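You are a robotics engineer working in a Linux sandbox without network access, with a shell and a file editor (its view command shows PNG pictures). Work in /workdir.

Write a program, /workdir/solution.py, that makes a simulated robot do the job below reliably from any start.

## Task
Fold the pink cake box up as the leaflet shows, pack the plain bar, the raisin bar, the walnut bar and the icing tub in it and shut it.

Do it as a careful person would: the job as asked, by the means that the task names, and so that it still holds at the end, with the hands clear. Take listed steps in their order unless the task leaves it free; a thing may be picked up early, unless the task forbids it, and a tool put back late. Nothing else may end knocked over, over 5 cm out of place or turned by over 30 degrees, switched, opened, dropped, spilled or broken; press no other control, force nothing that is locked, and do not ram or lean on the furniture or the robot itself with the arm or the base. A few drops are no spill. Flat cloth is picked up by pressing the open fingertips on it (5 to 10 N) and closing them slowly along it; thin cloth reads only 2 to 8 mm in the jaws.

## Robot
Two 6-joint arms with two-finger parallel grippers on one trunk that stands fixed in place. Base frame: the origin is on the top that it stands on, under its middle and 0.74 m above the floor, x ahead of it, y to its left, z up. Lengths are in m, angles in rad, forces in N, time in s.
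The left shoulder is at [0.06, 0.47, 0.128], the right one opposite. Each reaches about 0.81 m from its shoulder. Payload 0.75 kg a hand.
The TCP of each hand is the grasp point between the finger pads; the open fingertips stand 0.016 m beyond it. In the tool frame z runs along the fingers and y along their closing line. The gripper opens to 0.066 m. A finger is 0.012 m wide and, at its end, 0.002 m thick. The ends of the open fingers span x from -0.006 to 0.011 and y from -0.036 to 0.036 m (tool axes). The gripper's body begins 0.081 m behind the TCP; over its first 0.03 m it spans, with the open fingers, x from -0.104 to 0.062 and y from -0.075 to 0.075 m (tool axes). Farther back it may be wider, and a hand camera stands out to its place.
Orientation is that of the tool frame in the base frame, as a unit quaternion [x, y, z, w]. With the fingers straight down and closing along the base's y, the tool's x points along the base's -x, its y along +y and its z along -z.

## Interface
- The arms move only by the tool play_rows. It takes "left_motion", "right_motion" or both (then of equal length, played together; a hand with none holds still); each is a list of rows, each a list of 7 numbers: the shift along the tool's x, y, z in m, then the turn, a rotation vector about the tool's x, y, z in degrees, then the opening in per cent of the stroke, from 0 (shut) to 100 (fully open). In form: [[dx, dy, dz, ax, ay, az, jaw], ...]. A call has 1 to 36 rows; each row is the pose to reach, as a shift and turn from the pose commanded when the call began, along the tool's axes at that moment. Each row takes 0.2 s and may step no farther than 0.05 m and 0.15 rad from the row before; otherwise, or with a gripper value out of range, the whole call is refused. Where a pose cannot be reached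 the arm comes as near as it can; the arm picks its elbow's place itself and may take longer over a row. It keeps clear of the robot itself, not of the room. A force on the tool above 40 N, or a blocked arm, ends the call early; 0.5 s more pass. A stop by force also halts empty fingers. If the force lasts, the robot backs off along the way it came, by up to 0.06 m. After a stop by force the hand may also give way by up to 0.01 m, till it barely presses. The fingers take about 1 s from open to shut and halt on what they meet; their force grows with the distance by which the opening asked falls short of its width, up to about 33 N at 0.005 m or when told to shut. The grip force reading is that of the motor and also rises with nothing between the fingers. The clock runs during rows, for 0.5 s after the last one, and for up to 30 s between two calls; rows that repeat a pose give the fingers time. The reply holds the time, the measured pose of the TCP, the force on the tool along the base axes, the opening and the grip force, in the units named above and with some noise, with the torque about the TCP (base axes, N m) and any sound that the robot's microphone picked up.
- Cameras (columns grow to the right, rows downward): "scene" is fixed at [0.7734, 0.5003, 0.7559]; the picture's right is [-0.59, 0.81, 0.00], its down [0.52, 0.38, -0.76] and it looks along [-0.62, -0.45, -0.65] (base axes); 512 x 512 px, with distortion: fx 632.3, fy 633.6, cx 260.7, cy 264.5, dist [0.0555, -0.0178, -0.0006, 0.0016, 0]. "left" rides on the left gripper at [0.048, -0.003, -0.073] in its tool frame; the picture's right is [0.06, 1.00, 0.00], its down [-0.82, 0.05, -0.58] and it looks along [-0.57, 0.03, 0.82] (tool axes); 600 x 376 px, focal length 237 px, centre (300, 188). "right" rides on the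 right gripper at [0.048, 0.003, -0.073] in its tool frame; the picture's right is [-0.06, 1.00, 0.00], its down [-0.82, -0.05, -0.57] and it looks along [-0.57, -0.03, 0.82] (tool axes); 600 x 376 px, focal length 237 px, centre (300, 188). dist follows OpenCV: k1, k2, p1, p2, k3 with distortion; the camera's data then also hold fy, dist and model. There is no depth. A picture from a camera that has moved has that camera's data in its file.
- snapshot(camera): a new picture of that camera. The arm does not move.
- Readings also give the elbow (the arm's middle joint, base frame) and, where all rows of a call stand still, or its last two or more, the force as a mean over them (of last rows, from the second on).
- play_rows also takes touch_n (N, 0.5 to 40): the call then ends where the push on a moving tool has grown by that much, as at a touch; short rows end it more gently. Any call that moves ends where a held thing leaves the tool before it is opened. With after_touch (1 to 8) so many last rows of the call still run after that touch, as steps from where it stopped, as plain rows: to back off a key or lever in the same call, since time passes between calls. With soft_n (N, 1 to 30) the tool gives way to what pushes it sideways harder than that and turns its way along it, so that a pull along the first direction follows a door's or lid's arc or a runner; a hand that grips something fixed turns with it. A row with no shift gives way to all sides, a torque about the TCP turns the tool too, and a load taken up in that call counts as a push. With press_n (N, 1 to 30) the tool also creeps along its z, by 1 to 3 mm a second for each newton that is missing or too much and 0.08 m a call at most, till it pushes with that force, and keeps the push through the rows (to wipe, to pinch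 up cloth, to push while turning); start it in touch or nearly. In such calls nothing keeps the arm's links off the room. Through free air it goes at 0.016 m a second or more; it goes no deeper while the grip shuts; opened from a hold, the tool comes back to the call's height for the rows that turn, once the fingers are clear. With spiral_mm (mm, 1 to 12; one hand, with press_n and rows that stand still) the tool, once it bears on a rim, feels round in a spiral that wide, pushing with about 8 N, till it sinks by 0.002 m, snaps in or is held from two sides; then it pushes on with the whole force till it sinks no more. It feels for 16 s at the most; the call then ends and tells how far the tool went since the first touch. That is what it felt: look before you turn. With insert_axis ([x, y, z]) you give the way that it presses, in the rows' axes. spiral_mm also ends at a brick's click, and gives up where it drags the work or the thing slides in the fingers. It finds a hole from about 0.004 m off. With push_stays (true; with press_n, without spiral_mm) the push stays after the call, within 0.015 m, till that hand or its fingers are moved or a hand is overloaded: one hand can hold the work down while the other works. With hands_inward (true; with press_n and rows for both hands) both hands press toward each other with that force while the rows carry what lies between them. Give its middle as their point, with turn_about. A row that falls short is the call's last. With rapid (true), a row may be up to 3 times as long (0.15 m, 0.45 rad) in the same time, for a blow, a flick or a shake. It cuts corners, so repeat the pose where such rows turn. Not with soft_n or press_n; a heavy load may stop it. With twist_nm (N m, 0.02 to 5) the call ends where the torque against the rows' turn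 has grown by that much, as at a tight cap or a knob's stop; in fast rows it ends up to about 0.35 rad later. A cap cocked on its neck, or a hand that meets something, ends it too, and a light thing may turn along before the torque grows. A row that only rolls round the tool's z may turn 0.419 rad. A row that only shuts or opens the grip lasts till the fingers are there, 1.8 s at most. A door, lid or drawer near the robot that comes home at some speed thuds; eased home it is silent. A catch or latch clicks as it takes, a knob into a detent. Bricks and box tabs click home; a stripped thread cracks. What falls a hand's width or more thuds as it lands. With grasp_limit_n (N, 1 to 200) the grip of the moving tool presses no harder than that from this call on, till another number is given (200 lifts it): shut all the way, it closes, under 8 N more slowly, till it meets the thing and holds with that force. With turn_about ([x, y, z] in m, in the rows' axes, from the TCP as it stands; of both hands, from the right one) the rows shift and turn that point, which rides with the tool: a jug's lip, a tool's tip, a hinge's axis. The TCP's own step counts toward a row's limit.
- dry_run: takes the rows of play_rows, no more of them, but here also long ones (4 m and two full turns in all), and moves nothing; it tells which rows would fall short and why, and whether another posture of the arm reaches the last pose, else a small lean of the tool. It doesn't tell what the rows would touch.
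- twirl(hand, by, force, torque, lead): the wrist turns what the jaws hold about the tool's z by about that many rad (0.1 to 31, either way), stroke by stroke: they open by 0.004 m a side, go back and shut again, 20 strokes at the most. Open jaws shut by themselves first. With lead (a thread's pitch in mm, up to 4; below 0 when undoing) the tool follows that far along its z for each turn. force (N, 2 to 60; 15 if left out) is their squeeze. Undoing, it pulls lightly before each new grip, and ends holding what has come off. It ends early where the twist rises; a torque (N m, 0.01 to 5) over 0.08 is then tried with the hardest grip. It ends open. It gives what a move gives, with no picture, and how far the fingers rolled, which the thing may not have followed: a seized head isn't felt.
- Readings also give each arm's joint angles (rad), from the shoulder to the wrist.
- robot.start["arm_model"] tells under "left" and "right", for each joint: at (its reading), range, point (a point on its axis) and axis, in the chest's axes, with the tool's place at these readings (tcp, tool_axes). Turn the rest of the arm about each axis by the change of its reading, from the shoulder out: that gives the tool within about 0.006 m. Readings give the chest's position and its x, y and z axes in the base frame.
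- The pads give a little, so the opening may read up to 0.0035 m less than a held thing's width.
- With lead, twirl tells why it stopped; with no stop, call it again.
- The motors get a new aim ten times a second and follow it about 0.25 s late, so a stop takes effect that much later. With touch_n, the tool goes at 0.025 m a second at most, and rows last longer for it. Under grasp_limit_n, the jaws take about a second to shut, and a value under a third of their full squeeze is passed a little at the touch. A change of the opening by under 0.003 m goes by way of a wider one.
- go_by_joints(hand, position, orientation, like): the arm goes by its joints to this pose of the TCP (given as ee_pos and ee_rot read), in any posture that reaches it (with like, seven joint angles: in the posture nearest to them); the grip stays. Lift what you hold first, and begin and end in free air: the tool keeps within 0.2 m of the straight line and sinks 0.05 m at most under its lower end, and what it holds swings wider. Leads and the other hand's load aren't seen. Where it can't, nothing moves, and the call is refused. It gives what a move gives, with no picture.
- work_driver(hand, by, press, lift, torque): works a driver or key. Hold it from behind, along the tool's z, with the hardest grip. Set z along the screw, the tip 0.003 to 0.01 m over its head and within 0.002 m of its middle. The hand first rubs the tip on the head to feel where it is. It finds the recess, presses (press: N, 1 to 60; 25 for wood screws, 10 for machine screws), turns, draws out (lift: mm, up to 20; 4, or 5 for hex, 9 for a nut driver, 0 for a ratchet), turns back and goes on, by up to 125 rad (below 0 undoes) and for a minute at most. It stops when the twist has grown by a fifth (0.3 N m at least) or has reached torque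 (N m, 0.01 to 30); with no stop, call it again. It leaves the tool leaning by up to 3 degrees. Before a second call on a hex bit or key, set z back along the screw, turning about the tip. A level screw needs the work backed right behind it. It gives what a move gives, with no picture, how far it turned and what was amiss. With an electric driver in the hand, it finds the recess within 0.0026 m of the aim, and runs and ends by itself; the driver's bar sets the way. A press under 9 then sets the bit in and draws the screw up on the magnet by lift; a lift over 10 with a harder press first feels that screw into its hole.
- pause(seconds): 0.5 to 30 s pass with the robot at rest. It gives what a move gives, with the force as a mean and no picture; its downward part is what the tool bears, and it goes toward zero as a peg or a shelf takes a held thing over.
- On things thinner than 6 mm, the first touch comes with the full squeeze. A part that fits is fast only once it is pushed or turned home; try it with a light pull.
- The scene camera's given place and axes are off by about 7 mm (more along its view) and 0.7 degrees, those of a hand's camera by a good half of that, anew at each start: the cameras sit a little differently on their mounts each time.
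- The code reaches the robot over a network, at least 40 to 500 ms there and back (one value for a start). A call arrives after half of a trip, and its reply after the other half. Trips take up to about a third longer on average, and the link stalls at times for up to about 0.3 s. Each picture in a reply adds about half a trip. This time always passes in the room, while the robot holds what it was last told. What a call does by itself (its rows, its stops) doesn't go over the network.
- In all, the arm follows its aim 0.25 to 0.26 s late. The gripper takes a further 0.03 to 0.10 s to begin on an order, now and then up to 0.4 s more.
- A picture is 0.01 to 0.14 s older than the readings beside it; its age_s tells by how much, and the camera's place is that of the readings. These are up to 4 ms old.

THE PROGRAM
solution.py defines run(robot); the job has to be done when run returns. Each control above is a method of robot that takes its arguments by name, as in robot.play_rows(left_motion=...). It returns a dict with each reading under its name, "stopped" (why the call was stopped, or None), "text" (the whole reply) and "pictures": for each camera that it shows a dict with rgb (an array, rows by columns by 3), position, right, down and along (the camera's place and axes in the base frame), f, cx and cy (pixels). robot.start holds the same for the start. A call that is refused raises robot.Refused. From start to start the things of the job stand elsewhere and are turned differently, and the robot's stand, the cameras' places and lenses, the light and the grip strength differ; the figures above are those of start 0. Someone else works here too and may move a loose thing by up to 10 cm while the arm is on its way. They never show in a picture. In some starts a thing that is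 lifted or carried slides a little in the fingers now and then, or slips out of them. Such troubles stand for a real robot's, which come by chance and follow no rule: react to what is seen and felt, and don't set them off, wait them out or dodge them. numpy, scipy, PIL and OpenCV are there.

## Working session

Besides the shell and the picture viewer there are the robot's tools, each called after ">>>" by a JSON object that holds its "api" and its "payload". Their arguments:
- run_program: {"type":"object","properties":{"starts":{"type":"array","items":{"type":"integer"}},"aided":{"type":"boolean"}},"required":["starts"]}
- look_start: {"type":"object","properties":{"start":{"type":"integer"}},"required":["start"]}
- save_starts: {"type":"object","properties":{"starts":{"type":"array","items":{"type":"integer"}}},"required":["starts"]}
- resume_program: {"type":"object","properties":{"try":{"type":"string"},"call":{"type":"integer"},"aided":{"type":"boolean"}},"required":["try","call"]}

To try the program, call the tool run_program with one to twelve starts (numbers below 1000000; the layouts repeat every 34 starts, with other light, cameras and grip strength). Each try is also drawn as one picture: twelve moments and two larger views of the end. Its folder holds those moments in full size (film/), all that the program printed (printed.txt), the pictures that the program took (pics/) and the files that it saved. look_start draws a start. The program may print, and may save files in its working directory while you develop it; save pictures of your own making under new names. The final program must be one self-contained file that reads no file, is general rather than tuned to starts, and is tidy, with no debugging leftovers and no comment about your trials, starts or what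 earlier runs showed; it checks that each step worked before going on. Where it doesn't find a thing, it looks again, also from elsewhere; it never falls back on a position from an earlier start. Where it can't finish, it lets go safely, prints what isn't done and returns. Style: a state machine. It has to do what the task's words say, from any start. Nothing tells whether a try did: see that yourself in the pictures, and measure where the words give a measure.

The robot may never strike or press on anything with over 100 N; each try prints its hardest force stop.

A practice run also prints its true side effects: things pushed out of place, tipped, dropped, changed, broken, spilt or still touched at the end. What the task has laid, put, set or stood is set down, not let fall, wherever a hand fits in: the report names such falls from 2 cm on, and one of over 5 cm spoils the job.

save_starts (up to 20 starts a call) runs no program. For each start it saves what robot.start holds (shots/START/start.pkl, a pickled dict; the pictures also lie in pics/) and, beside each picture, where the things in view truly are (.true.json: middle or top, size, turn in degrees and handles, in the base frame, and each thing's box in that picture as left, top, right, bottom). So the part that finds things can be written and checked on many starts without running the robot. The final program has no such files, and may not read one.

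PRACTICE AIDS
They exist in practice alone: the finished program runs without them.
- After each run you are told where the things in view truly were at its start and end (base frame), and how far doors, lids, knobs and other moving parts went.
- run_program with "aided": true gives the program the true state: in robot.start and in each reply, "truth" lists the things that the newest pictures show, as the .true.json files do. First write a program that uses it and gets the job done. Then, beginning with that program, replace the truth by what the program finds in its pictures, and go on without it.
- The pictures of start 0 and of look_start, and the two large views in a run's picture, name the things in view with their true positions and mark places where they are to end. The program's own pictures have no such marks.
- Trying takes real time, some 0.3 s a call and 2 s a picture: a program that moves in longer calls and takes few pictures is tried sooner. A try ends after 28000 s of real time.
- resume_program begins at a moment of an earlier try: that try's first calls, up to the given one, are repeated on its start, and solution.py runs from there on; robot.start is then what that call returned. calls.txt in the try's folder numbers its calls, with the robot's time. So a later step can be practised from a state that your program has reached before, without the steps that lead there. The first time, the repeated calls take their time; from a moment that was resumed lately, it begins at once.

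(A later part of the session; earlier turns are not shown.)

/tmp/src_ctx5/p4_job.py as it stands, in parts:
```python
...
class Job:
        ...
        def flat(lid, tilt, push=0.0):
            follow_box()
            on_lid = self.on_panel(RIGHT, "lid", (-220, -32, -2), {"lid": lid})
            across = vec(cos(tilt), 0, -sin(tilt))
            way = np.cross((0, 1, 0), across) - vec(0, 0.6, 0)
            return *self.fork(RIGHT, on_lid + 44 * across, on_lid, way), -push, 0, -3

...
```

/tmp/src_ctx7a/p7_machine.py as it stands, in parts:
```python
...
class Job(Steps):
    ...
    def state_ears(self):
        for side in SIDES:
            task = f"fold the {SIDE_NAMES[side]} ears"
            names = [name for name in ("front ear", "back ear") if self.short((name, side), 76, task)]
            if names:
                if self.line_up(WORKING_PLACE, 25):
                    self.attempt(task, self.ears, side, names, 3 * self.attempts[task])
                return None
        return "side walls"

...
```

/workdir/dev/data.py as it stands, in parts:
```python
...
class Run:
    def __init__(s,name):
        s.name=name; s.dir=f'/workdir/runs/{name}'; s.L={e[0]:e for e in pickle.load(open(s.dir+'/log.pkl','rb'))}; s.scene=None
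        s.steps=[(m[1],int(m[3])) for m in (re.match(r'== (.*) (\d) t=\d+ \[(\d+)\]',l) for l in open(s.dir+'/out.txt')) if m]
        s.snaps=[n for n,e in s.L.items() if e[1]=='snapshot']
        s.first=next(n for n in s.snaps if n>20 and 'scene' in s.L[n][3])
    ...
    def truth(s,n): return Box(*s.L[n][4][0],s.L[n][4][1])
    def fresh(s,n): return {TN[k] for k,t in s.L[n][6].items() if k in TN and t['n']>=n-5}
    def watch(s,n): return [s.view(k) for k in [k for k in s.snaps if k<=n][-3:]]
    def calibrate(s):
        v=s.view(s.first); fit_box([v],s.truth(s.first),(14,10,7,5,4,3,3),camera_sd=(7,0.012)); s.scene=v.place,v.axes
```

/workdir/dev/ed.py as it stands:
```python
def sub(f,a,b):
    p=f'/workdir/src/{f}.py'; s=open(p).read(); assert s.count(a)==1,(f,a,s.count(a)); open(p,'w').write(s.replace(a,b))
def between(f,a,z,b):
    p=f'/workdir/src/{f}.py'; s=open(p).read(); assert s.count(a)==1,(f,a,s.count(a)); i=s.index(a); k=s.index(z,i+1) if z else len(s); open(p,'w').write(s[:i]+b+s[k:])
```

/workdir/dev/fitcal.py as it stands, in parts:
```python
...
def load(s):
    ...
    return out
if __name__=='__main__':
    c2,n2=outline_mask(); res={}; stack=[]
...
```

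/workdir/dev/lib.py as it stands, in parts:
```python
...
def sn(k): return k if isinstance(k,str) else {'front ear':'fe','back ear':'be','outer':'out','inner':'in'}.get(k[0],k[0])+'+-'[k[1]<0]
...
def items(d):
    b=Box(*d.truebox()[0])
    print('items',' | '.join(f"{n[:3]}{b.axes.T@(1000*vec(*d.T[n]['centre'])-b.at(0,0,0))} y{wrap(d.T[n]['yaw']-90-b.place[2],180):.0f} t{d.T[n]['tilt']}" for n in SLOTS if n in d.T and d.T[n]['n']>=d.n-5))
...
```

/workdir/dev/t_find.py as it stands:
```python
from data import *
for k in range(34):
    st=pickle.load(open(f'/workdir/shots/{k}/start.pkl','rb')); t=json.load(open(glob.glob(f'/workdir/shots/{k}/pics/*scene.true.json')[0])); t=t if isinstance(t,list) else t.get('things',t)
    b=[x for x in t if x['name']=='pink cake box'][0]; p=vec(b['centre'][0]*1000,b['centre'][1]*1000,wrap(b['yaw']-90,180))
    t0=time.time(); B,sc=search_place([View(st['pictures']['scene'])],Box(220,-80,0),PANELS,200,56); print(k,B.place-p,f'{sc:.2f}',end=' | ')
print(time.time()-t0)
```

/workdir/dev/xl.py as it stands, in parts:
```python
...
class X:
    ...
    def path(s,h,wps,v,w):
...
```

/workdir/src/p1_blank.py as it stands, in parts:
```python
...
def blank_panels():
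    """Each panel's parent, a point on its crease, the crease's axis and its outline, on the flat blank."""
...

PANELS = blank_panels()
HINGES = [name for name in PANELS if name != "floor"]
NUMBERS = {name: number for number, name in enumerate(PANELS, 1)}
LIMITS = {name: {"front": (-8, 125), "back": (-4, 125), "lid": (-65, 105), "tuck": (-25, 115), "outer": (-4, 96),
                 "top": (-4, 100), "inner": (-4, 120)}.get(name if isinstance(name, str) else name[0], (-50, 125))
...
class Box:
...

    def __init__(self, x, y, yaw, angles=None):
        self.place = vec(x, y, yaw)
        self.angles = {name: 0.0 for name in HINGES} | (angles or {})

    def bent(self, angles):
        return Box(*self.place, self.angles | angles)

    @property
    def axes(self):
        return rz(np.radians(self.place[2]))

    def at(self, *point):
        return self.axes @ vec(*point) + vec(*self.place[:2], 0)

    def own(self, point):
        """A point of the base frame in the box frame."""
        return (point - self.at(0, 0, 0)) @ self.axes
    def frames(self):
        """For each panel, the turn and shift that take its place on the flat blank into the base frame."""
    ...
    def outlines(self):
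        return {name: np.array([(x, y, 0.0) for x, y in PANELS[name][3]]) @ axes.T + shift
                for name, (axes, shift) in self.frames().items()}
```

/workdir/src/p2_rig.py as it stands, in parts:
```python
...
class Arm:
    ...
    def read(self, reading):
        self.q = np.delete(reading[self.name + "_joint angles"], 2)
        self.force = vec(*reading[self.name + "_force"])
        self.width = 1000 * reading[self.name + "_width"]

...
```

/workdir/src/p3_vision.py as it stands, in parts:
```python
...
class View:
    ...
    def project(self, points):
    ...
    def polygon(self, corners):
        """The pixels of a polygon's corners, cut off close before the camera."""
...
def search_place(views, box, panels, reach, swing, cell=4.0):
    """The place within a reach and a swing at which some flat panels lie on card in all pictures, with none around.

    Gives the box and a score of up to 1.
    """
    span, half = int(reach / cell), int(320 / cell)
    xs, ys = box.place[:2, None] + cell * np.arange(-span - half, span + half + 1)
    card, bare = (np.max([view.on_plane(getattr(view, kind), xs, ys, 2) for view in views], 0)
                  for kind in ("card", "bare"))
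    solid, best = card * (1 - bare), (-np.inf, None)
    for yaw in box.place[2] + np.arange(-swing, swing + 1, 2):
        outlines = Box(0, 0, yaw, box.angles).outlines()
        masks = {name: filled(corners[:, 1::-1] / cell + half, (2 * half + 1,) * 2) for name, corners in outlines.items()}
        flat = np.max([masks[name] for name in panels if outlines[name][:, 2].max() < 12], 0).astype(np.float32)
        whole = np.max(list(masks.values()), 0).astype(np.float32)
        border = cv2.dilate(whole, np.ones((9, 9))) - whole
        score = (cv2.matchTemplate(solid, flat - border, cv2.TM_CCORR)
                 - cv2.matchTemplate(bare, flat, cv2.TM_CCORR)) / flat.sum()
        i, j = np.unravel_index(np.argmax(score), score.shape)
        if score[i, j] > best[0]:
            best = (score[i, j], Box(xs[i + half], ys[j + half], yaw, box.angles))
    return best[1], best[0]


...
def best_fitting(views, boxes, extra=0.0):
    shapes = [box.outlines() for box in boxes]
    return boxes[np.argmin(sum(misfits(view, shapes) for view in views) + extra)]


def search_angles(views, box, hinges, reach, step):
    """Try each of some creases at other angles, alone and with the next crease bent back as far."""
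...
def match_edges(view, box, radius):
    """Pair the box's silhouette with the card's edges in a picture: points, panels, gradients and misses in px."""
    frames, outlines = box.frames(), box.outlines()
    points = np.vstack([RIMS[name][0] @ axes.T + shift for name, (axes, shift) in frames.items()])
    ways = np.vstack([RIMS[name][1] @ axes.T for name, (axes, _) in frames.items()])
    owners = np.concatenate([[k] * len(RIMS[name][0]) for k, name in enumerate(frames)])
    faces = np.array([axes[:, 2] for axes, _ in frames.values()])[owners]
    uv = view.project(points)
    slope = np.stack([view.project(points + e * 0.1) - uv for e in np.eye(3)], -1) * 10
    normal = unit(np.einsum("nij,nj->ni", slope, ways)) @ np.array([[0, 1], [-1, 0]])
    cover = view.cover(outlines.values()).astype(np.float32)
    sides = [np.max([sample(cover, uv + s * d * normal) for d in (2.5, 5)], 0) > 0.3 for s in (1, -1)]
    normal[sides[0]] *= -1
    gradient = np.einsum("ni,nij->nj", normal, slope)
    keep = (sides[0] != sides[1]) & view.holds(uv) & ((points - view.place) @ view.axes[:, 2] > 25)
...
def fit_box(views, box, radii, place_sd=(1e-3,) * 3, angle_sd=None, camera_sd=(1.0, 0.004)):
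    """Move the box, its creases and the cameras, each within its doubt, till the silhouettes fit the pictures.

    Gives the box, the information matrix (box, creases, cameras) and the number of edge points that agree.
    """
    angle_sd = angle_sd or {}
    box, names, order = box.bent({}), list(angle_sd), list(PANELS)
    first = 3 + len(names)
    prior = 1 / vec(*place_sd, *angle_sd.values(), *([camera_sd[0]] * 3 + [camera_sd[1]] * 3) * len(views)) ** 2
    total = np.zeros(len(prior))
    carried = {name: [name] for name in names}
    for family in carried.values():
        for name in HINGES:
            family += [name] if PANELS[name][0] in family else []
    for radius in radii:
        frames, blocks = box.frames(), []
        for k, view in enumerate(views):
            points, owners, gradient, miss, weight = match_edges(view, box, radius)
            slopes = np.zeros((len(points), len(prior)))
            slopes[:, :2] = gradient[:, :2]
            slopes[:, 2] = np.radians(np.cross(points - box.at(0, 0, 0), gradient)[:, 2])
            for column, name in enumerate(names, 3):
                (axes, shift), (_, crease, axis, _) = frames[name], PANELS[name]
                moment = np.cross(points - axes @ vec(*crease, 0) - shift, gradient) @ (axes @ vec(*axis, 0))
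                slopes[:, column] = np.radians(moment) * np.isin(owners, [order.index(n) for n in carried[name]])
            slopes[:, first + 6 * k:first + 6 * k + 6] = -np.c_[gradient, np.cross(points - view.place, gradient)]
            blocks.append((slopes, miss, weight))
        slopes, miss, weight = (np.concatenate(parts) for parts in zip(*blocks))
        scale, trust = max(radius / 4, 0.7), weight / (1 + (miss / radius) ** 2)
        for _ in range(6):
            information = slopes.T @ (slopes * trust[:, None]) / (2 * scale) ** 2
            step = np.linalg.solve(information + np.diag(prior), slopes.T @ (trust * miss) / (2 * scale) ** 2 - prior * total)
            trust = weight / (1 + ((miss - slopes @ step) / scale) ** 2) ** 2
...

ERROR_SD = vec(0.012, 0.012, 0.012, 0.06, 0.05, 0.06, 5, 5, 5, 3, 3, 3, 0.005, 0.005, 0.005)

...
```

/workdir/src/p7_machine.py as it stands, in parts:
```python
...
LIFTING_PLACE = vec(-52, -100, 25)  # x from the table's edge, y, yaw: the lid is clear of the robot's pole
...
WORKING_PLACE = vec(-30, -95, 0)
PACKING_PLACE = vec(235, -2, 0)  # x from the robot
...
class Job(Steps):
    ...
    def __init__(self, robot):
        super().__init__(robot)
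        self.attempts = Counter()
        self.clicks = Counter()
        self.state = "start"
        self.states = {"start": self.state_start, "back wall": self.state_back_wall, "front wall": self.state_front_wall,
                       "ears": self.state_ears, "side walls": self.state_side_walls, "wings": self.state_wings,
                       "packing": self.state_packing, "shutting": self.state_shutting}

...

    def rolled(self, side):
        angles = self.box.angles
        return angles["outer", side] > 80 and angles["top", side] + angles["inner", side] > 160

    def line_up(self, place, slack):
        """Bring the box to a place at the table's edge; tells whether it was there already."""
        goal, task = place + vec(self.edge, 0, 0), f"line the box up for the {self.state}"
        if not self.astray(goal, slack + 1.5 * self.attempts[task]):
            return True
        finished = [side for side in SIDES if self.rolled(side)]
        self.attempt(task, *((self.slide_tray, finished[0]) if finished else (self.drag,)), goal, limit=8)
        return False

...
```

```bash
cd /workdir/dev; python - <<'EOF'
from ed import *
sub('p3_vision','''ERROR_SD = vec(''','''def read_box(views, before, expected):
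    """The box as some pictures show it after a step that may have done all, part or none of what was expected."""
    changed = [name for name in HINGES if abs(expected.angles[name] - before.angles[name]) > 12]
    unchanged = [name for name in PANELS if not any(name in CARRIED[hinge] for hinge in changed)]
    box, _ = search_place(views, expected, unchanged, 128, 30)
    if changed:
        guesses = [box.bent({name: before.angles[name] + share * (expected.angles[name] - before.angles[name])
                             for name in changed}) for share in (1, 0.5, 0)]
        box = best_fitting(views, [search_angles(views, guess, changed, 30, 10) for guess in guesses])
    for side in filter(box.rolled, SIDES):
        box = box.bent(rolled_angles(side))
    free = [name for name in HINGES if not any(name in rolled_angles(side) for side in filter(box.rolled, SIDES))]
    box = fit_box(views, box, (8, 6, 4), (4, 4, 2), dict.fromkeys(free, 4.0))[0]
    box = search_angles(views, search_angles(views, box, free, 42, 7), free, 6, 1.5)
    return fit_box(views, box, (4, 3, 3), (2, 2, 1), dict.fromkeys(free, 1.5))[0]


ERROR_SD = vec(''')
between('p3_vision','    carried = {name: [name]','    for radius in radii:','')
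sub('p3_vision','[order.index(n) for n in carried[name]]','[NUMBERS[n] for n in CARRIED[name]]')
sub('p3_vision','box, names, order = box.bent({}), list(angle_sd), list(PANELS)','box, names = box.bent({}), list(angle_sd)')
sub('p3_vision','[[k] * len(RIMS[name][0]) for k, name in enumerate(frames)]','[[NUMBERS[name]] * len(RIMS[name][0]) for name in frames]')
sub('p3_vision','for axes, _ in frames.values()])[owners]','for axes, _ in frames.values()])[owners - 1]')
sub('p1_blank','''PANELS = blank_panels()
''','''def carried(hinge):
    """The panels that a crease moves."""
    return [hinge] + [panel for name in HINGES if PANELS[name][0] == hinge for panel in carried(name)]


def rolled_angles(side):
    return {(kind, side): 90.0 for kind in ("outer", "top", "inner", "front ear", "back ear")}


PANELS = blank_panels()
''')
sub('p1_blank','NUMBERS = {','CARRIED = {name: carried(name) for name in HINGES}\nNUMBERS = {')
sub('p1_blank','''    @property
    def axes(self):''','''    def rolled(self, side):
        return self.angles["outer", side] > 80 and self.angles["top", side] + self.angles["inner", side] > 155

    @property
    def axes(self):''')
between('p7_machine','    def rolled(self, side):','    def line_up(','')
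s=open('/workdir/src/p7_machine.py').read().replace('self.rolled','self.box.rolled'); open('/workdir/src/p7_machine.py','w').write(s)
EOF
cat > t_obs.py <<'EOF'
from data import *
from multiprocessing import Pool
cv2.setNumThreads(1)
def expect(task,b,edge):
    s=LEFT if 'left' in task else RIGHT
    if 'line the box' in task: return Box(*((LIFTING_PLACE if 'back' in task else WORKING_PLACE)+(edge,0,0)),b.angles)
    if 'slide' in task: return Box(*PACKING_PLACE,b.angles)
    if 'back wall' in task: return b.bent({'back':84,'lid':-40,('back ear',1):-28,('back ear',-1):-24})
    if 'front wall' in task: return b.bent({'front':90,('front ear',1):-20,('front ear',-1):-20})
    if 'ears' in task: return b.bent({('front ear',s):87,('back ear',s):87})
    if 'roll' in task: return b.bent(rolled_angles(s))
    if 'wing' in task: return b.bent({('wing',s):91,'lid':-31})
    if 'crease' in task: return b.bent({'lid':17,'tuck':46})
    if 'shut' in task: return b.bent({'lid':92,'tuck':88})
    return b
def one(name):
    R=Run(name); R.calibrate(); b=R.truth(R.first); out=[]; seen=Counter()
    for task,n in R.steps:
        seen[task]+=1
        if seen[task]>3: continue
        T=R.truth(n); t0=time.process_time(); V=R.watch(n); e=read_box(V,b,expect(task,b,R.L[n][7][3])); dt=time.process_time()-t0
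        out.append((name,task,n,e.place-T.place,{k:(e.angles[k],T.angles[k]) for k in R.fresh(n)},dt,e.place,e.angles)); b=e
    return out
def report(res,lim=6,pl=3.5):
    E={}
    for name,task,n,dp,A,dt,_,_ in res:
        bad={sn(k):f'{a:.0f}/{t:.0f}' for k,(a,t) in A.items() if abs(a-t)>(lim if sn(k)[:2] not in('to','in') else 22)}
        if bad or np.abs(dp*(1,1,2.5)).max()>pl: print(name[-7:],n,task[-18:],dp,bad)
        for k,(a,t) in A.items(): E.setdefault(sn(k).rstrip('+-')+('^' if t>60 else ''),[]).append(a-t)
    P=np.array([r[3] for r in res]); print('place mean',P.mean(0),'sd',P.std(0),'time',np.mean([r[5] for r in res]))
    print(' '.join(f'{k}:{np.median(v):.1f}±{1.48*np.median(np.abs(v-np.median(v))):.1f}' for k,v in sorted(E.items())))
if __name__=='__main__':
    names=[os.path.basename(p) for a in sys.argv[1:] for p in sorted(glob.glob('/workdir/runs/'+a))]
    res=sum(Pool(2).map(one,names,1),[]); pickle.dump(res,open('/tmp/obs.pkl','wb')); report(res)
EOF
export OMP_NUM_THREADS=1 OPENBLAS_NUM_THREADS=1; time python t_obs.py 045_start22 045_start28
```

```text
start22 150 old the front wall [-0.7  0.1  0.4] {'tuck': '-7/-0'}
start22 259 oll the right wall [-0.5  0.9  0.7] {'tuck': '-7/-0'}
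start22 270 for the side walls [-1.   0.7  0.7] {'tuck': '-9/-0'}
start22 301 roll the left wall [-1.8  0.3  0.3] {'tuck': '-8/-0'}
start22 314 tray to the things [-1.6 -1.2  0.5] {'front': '104/88', 'tuck': '-7/-0'}
start22 344 old the right wing [-2.1 -0.7  0.6] {'front': '105/88'}
start22 376 fold the left wing [-1.9 -0.6  0.1] {'front': '102/88'}
start22 403 pack the plain bar [-2.3 -0.3  0.2] {'front': '102/88'}
start22 427 ack the raisin bar [-2.1 -0.   0.4] {'front': '104/88'}
start22 452 ack the walnut bar [-1.9  0.2  0.4] {'front': '105/88'}
start22 478 pack the icing tub [-67.7   2.3  -2.2] {'front': '54/88', 'lid': '-44/-32', 'back': '123/86'}
start22 504 crease the tuck [-36.8   1.3   0.5] {'wing+': '65/92', 'lid': '-20/16', 'back': '122/86', 'tuck': '41/48'}
start22 543 shut the lid [-33.3   2.9   0. ] {'front': '59/88', 'wing-': '83/91', 'wing+': '78/92', 'lid': '57/94'}
start28 192 old the front wall [ 0.6  0.5 -0. ] {'front': '109/95', 'fe-': '-42/-34', 'tuck': '-7/0'}
start28 235 old the right ears [-0.2  0.8 -0.4] {'tuck': '-7/0'}
start28 253 ox up for the ears [0.1 0.6 0.5] {'fe+': '17/-28'}
start28 293 old the right ears [1.  0.9 0.3] {'fe+': '1/-28', 'tuck': '-8/0'}
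start28 335 fold the left ears [ 0.8  1.1 -0.3] {'tuck': '-9/0'}
start28 360 stand the walls up [ 1.   1.1 -0.2] {'tuck': '-10/0'}
start28 410 oll the right wall [-0.1  1.8 -0.4] {'tuck': '-6/0'}
start28 419 tch the right wall [-0.1  0.9 -0.2] {'front': '102/91'}
start28 455 roll the left wall [-0.3  2.3  0.4] {'fe+': '112/89', 'tuck': '-6/0'}
start28 481 roll the left wall [-0.3  0.7 -0.4] {'in+': '96/43', 'top+': '93/57', 'fe+': '112/89', 'tuck': '-8/0'}
start28 511 roll the left wall [-2.   0.3  0.4] {'tuck': '-10/-0'}
start28 523 atch the left wall [-2.1  0.2  0.3] {'front': '103/91', 'tuck': '-9/-0'}
start28 534 tray to the things [-1.5  0.1  0.5] {'front': '106/91', 'tuck': '-11/-0'}
start28 565 old the right wing [-2.2  0.8  0.9] {'front': '105/91'}
start28 597 fold the left wing [-2.1  1.2  0.6] {'front': '103/91'}
start28 622 pack the plain bar [-2.2  1.8  0.2] {'front': '102/91'}
start28 652 ack the raisin bar [-1.3  0.5  0.2] {'front': '101/91'}
start28 679 ack the walnut bar [-0.7  0.6  0.1] {'front': '105/87'}
start28 705 pack the icing tub [-0.5  0.3  0.4] {'front': '103/87'}
start28 732 crease the tuck [-37.5   1.1   0.1] {'front': '49/87', 'wing-': '86/93', 'wing+': '84/92', 'back': '102/91', 'tuck': '15/48'}
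start28 776 shut the lid [-15.    0.9   0.4] {'front': '77/89', 'wing-': '78/93', 'wing+': '78/92', 'lid': '78/91', 'back': '105/91'}
place mean [-4.8  0.7  0.2] sd [13.1  0.8  0.5] time 2.1746318406222223
back:-0.3±0.3 back^:0.2±1.1 be:-0.4±1.0 be^:0.5±0.0 fe:0.7±2.0 fe^:0.4±0.1 front:2.5±2.3 front^:11.8±6.1 in:-0.9±1.4 in^:-0.7±0.6 lid:0.4±1.0 lid^:-24.6±17.7 out:1.0±1.4 out^:0.5±0.0 top:-1.3±1.2 top^:1.5±0.4 tuck:-6.1±3.6 tuck^:-2.0±2.3 wing:-1.0±1.4 wing^:-0.3±2.5
real	1m0.123s
user	1m39.403s
sys	0m0.532s
```

```bash
cd /workdir/dev; cat > ov.py <<'EOF'
from data import *
# ov.py RUN n [est]  overlays of truth (yellow) and estimate (green), cropped
rows=[]; res={(r[0],r[2]):r for r in pickle.load(open('/tmp/obs.pkl','rb'))} if os.path.exists('/tmp/obs.pkl') else {}
def dots(im,v,box,col,k,lo):
    for n,(a,t) in box.frames().items():
        P=RIMS[n][0][::2]@a.T+t; P=P[(P-v.place)@v.axes[:,2]>15]
        for u in (v.project(P)-lo+.5)*k-.5: cv2.circle(im,tuple(np.round(u*8).astype(int)),9,col,-1,cv2.LINE_AA,3)
for arg in sys.argv[1:]:
    name,n,*mode=arg.split(':'); n=int(n); R=Run(name); R.calibrate(); T=R.truth(n); row=[]
    for v in R.watch(n):
        U=np.vstack([v.polygon(P) for P in T.outlines().values()]); lo=np.clip(U.min(0)-8,0,None).astype(int); hi=np.minimum(U.max(0)+8,v.card.shape[::-1]).astype(int)
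        k=600/max(hi-lo); src=np.ascontiguousarray(v.rgb[...,::-1])
        if 'm' in mode: src=(np.dstack([v.bare*120,v.card*0+v.bare*120,v.card*200])+src*.3).clip(0,255).astype(np.uint8)
        im=cv2.resize(src[lo[1]:hi[1],lo[0]:hi[0]],None,fx=k,fy=k,interpolation=cv2.INTER_CUBIC)
        if 'e' in mode: r=res[name,n]; dots(im,v,Box(*r[6],r[7]),(0,255,0),k,lo)
        elif 'n' not in mode: dots(im,v,T,(255,255,0),k,lo)
        c=np.zeros((600,600,3),np.uint8); c[:min(600,im.shape[0]),:min(600,im.shape[1])]=im[:600,:600]; row.append(c)
    rows.append(np.hstack(row))
cv2.imwrite('/workdir/v/a.png',np.vstack(rows))
EOF
python ov.py 045_start22:314 045_start22:504:m
```

```text
(no output)
```

View /workdir/v/a.png

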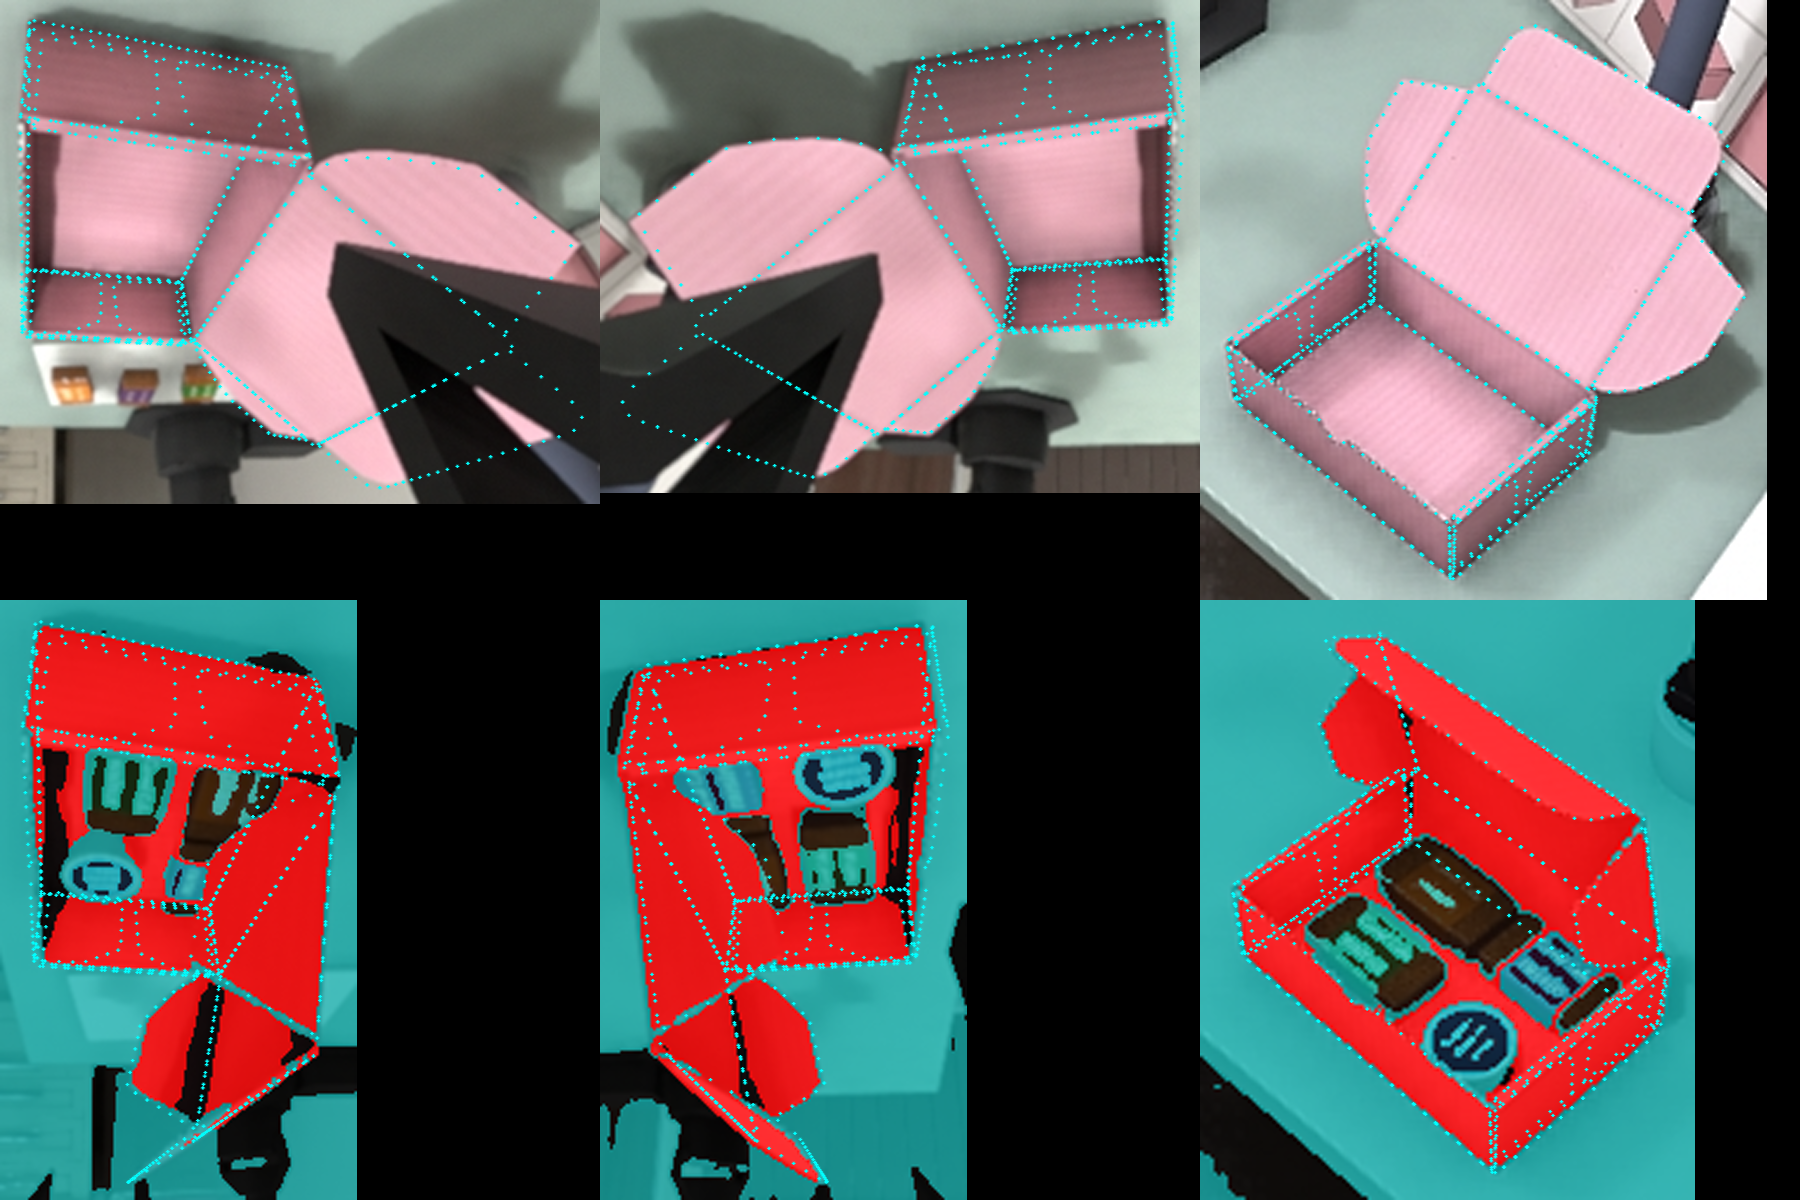

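```bash
cd /workdir/dev; python - <<'EOF'
from ed import *
sub('p3_vision','''        border = cv2.dilate(whole, np.ones((9, 9))) - whole
        score = (cv2.matchTemplate(solid, flat - border, cv2.TM_CCORR)
                 - cv2.matchTemplate(bare, flat, cv2.TM_CCORR)) / flat.sum()
''','''        band, border = flat - cv2.erode(flat, np.ones((9, 9))), cv2.dilate(whole, np.ones((9, 9))) - whole
        score = cv2.matchTemplate(solid, band - border, cv2.TM_CCORR) / band.sum()
''')
sub('p3_vision','at which some flat panels lie on card in all pictures, with none around.','at which the margins of some flat panels lie on card, with none around.')
sub('p3_vision','''    box, _ = search_place(views, expected, unchanged, 128, 30)
''','''    box = best_fitting(views, [search_place(views, expected, unchanged, 128, 30)[0], expected])
''')
sub('p1_blank','{"front": (-8, 125), "back": (-4, 125),','{"front": (-8, 96), "back": (-4, 96),')
EOF
export OMP_NUM_THREADS=1 OPENBLAS_NUM_THREADS=1; python t_find.py; time python t_obs.py '045_*' | cut -c1-170 | grep -vE "\] \{'tuck': '-?[0-9]+/-?0'\}$"
```

```text
0 [-19.   0.   0.] 0.74 | 1 [-2. 14. -2.] 0.80 | 2 [-1. 21.  0.] 0.80 | 3 [-24.  -8.   1.] 0.84 | 4 [  0. -11.  -1.] 0.67 | 5 [-17.   8.   0.] 0.83 | 6 [19.  4. -1.] 0.73 | 7 [ -1. -11.  -1.] 0.64 | 8 [21.  6.  0.] 0.65 | 9 [10.  7.  1.] 0.73 | 10 [-8. 15.  1.] 0.65 | 11 [-1.  2. -1.] 0.70 | 12 [12. -7. -1.] 0.75 | 13 [3. 1. 0.] 0.78 | 14 [ 5. -4.  0.] 0.77 | 15 [-15.  -6.   0.] 0.73 | 16 [-1. 17.  0.] 0.83 | 17 [-8.  0.  0.] 0.84 | 18 [ 2. -2.  0.] 0.72 | 19 [-2.  5.  1.] 0.80 | 20 [10.  1.  0.] 0.74 | 21 [1. 6. 1.] 0.73 | 22 [  0. -28.   1.] 0.76 | 23 [ -7. -11.   0.] 0.65 | 24 [7. 8. 1.] 0.41 | 25 [-6. 10. -1.] 0.71 | 26 [-2. -9.  0.] 0.74 | 27 [21.  7. -1.] 0.69 | 28 [-6. 10.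  0.] 0.79 | 29 [ 5.  9. -1.] 0.65 | 30 [16.  0.  0.] 0.77 | 31 [-4. 13. -1.] 0.81 | 32 [  5. -13.   0.] 0.71 | 33 [ 17. -12.   0.] 0.78 | 0.467914342880249
_start1 96 fold the back wall [0.9 1.2 1. ] {'fe-': '6/-0', 'front': '15/1'}
_start1 113  for the back wall [2.  1.1 0.5] {'fe-': '8/-0', 'front': '11/1'}
_start1 338 fold the left ears [2.1 2.1 0.7] {'fe-': '77/87', 'tuck': '-7/-0'}
_start1 356 for the side walls [2.3 0.6 0.2] {'fe-': '78/87'}
_start1 405 oll the right wall [2.3 3.3 0.4] {'be-': '80/90'}
_start1 435 roll the left wall [2.3 1.3 0.3] {'in+': '88/26', 'top+': '85/60', 'fe+': '97/89'}
_start1 601 ack the raisin bar [-0.2  0.7  1.1] {'front': '96/90'}
_start1 627 ack the walnut bar [-1.3  0.5  1. ] {'front': '97/90'}
_start1 654 pack the icing tub [-1.   0.9  1.1] {'front': '97/90'}
_start1 692 tray to the things [-1.1 -0.2  0.1] {'wing+': '100/92'}
_start1 702 tray to the things [-0.6 -1.   0.1] {'wing+': '98/92'}
start11 109 fold the back wall [ 0.2  2.  -0.1] {'back': '58/66', 'wing-': '-22/-40', 'wing+': '10/0', 'be-': '15/4', 'lid': '6/-4', 'tuck': '8/-1'}
start11 128  for the back wall [0.6 2.1 0.1] {'wing-': '-32/-40'}
start11 190 for the front wall [ 1.   0.5 -0.2] {'fe-': '7/-0'}
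start11 208 for the front wall [ 0.7  0.3 -0.3] {'fe-': '31/-0'}
start11 225 for the front wall [0.9 0.9 0.2] {'fe-': '36/-0'}
start11 252 old the front wall [0.7 0.9 0.2] {'fe+': '3/-26'}
start11 279 old the right ears [ 0.2 -0.1  0. ] {'be-': '9/-18', 'fe+': '31/-26'}
start11 307 old the right ears [ 0.1 -0.2 -0.3] {'fe+': '38/-26'}
start11 379 oll the right wall [1.7 0.2 0.6] {'in-': '85/27', 'top-': '85/59', 'be-': '97/88'}
start11 690 shut the lid [ 0.3 -0.   0.1] {'wing+': '75/93'}
start13 150 old the front wall [ 0.2 -1.3 -0.9] {'fe-': '14/-34', 'fe+': '-2/-34'}
start13 191 old the right ears [ 0.6 -1.3 -0.1] {'tuck': '8/-0', 'fe+': '18/-34'}
start13 211 ox up for the ears [-0.  -0.8 -0.4] {'fe+': '29/-34', 'front': '94/86'}
start13 253 old the right ears [ 0.5 -0.7 -0.6] {'fe-': '75/90', 'fe+': '34/-34'}
start13 292 fold the left ears [ 0.6 -1.2 -0.7] {'fe-': '78/90'}
start13 316 stand the walls up [ 1.  -0.4 -0.6] {'fe-': '77/90'}
start13 536 ack the walnut bar [ 0.5  0.4 -0.5] {'front': '97/88'}
start13 562 pack the icing tub [ 1.1  0.4 -0. ] {'front': '97/88'}
start13 628 shut the lid [ 0.7 -0.7 -0.8] {'wing-': '78/92', 'wing+': '77/90', 'tuck': '102/87'}
start16 190 old the right ears [-0.1 -0.9  0.4] {'fe-': '81/90', 'tuck': '-8/-0'}
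start16 227 fold the left ears [-0.9 -0.9 -0.3] {'fe-': '78/90', 'tuck': '-6/-0'}
start16 256 stand the walls up [ 0.2  0.2 -0.3] {'fe-': '78/90', 'tuck': '-6/-0'}
start16 300 oll the right wall [0.1 1.1 0.1] {'be-': '76/90', 'fe-': '82/90'}
start16 485 ack the walnut bar [0.1 0.6 0. ] {'tuck': '8/1'}
start16 577 shut the lid [-1.1  1.1 -0.2] {'wing-': '79/94', 'wing+': '78/93'}
start19 58  for the back wall [-0.2 -0.3 -0. ] {'be+': '-48/0'}
start19 76  for the back wall [ 0.1 -0.8 -0.1] {'be+': '-49/0'}
start19 93  for the back wall [ 0.2 -0.3  0. ] {'be+': '-49/0'}
start22 259 oll the right wall [-0.1  1.   0.7] {'fe-': '104/90', 'tuck': '-8/-0'}
start22 427 ack the raisin bar [-1.8 -0.3  0.3] {'front': '96/88'}
start22 478 pack the icing tub [-1.6 -0.2  0.5] {'front': '96/88'}
start22 504 crease the tuck [-1.7  0.1  0.7] {'wing-': '98/91'}
start22 543 shut the lid [-1.5  0.5  0.5] {'wing-': '78/91', 'wing+': '77/92', 'tuck': '111/85'}
start25 185 old the front wall [-1.2 -1.9  0.2] {'tuck': '-6/-0', 'fe+': '1/-23'}
start25 226 old the right ears [-0.3 -2.5 -0. ] {'fe-': '81/92'}
start25 269 fold the left ears [ 0.  -2.   0.2] {'fe-': '85/92'}
start25 290 for the side walls [-0.2 -1.6  0.4] {'fe-': '85/92'}
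start25 321 oll the right wall [ 0.1 -1.3 -0.2] {'in-': '62/26', 'be-': '99/88'}
start25 353 oll the right wall [-0.1 -1.7  0. ] {'be-': '105/90', 'out-': '83/90'}
start25 398 tray to the things [ 1.1 -0.8 -0.2] {'front': '97/91'}
start25 429 old the right wing [ 0.5 -0.   0.1] {'front': '97/90'}
start25 563 pack the icing tub [ 1.5 -0.4 -0.1] {'front': '96/89'}
start25 602 tray to the things [-0.4 -0.  -0.4] {'front': '96/89'}
start25 616 tray to the things [-0.9 -0.5 -0. ] {'wing-': '98/92', 'wing+': '99/89', 'front': '97/89'}
start28 253 ox up for the ears [0.2 0.6 0.5] {'tuck': '-8/0', 'fe+': '17/-28'}
start28 293 old the right ears [ 0.6 -0.   0.3] {'tuck': '-8/0', 'fe+': '0/-28'}
start28 375 for the side walls [ 0.3 -0.1 -0.2] {'fe-': '81/88', 'tuck': '-9/0'}
start28 455 roll the left wall [-0.1  0.2  0.2] {'in+': '97/43', 'top+': '94/57', 'tuck': '-9/0', 'fe+': '115/89'}
start28 481 roll the left wall [ 0.1 -0.5 -0.4] {'in+': '96/43', 'top+': '93/57', 'tuck': '-8/0', 'fe+': '114/89'}
start28 523 atch the left wall [0.  0.7 0.1] {'tuck': '-9/-0', 'front': '97/91'}
start28 679 ack the walnut bar [-1.1  0.7  0.1] {'front': '97/87'}
start28 705 pack the icing tub [-0.8  0.4  0.4] {'front': '97/87'}
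start28 732 crease the tuck [-1.1 -0.2  0.1] {'wing+': '111/92'}
start28 776 shut the lid [-1.3 -0.2  0.5] {'wing-': '78/93', 'wing+': '78/92'}
start33 200 ox up for the ears [1.6 0.7 0.1] {'fe-': '13/-3'}
start33 242 old the right ears [ 1.5 -0.3  0.1] {'fe-': '82/91', 'tuck': '-7/-0'}
start33 515 ack the walnut bar [ 0.4 -0.3 -0.4] {'front': '97/91'}
start33 580 crease the tuck [ 0.2 -0.6 -0.2] {'wing-': '103/93'}
start33 594 tray to the things [-56.7   9.3 -12.1] {'wing-': '102/93', 'back': '95/87', 'wing+': '69/90', 'lid': '28/12', 'front': '46/91'}
start33 606 tray to the things [-14.    0.2  -0.6] {'wing-': '102/93', 'tuck': '47/64', 'lid': '18/9', 'front': '72/91'}
_start4 243 old the right ears [ 0.5 -1.2 -0.3] {'fe-': '83/92', 'tuck': '-8/-0'}
_start4 324 oll the right wall [1.3 0.6 0.1] {'be-': '104/90', 'out-': '83/90'}
_start4 592 shut the lid [-1.   0.3 -0.2] {'wing-': '76/92', 'wing+': '75/91'}
_start6 171 old the front wall [-1.6 -0.3 -0.1] {'fe-': '13/-20', 'fe+': '3/-20'}
_start6 215 old the right ears [ 0.  -1.1  0. ] {'fe-': '80/88', 'fe+': '7/-20'}
_start6 257 fold the left ears [ 0.2 -0.7 -0.3] {'fe-': '81/88', 'tuck': '-6/-0'}
_start6 278 for the side walls [-0.7 -0.5  0. ] {'fe-': '80/88'}
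_start6 314 oll the right wall [ 0.2  0.5 -0.6] {'top-': '76/36', 'fe-': '96/88', 'tuck': '-6/-0'}
_start6 346 oll the right wall [-0.   0.9 -0.4] {'be-': '108/84', 'fe-': '98/88'}
_start6 375 oll the right wall [ 0.5 -0.4 -0.1] {'be-': '114/84', 'fe-': '100/88', 'tuck': '-13/-0'}
_start9 631 crease the tuck [ 0.4 -1.3 -0.6] {'wing+': '102/91'}
_start9 666 shut the lid [-0.3  0.  -0.2] {'wing+': '102/91'}
place mean [ 0.   0.1 -0. ] sd [4.  1.1 0.9] time 2.1274809927284477
back:0.2±0.8 back^:0.1±0.7 be:-0.1±1.0 be^:0.5±0.0 fe:0.2±2.0 fe^:0.4±0.1 front:1.8±1.3 front^:3.0±1.3 in:-1.0±1.2 in^:-1.0±0.7 lid:0.3±1.1 lid^:1.8±0.6 out:0.9±1.0 out^:
real	4m26.725s
user	8m16.194s
sys	0m0.824s
```

```bash
cd /workdir/dev; python ov.py 045_start11:225:e 045_start13:253:e 045_start19:58:e
```

```text
(no output)
```

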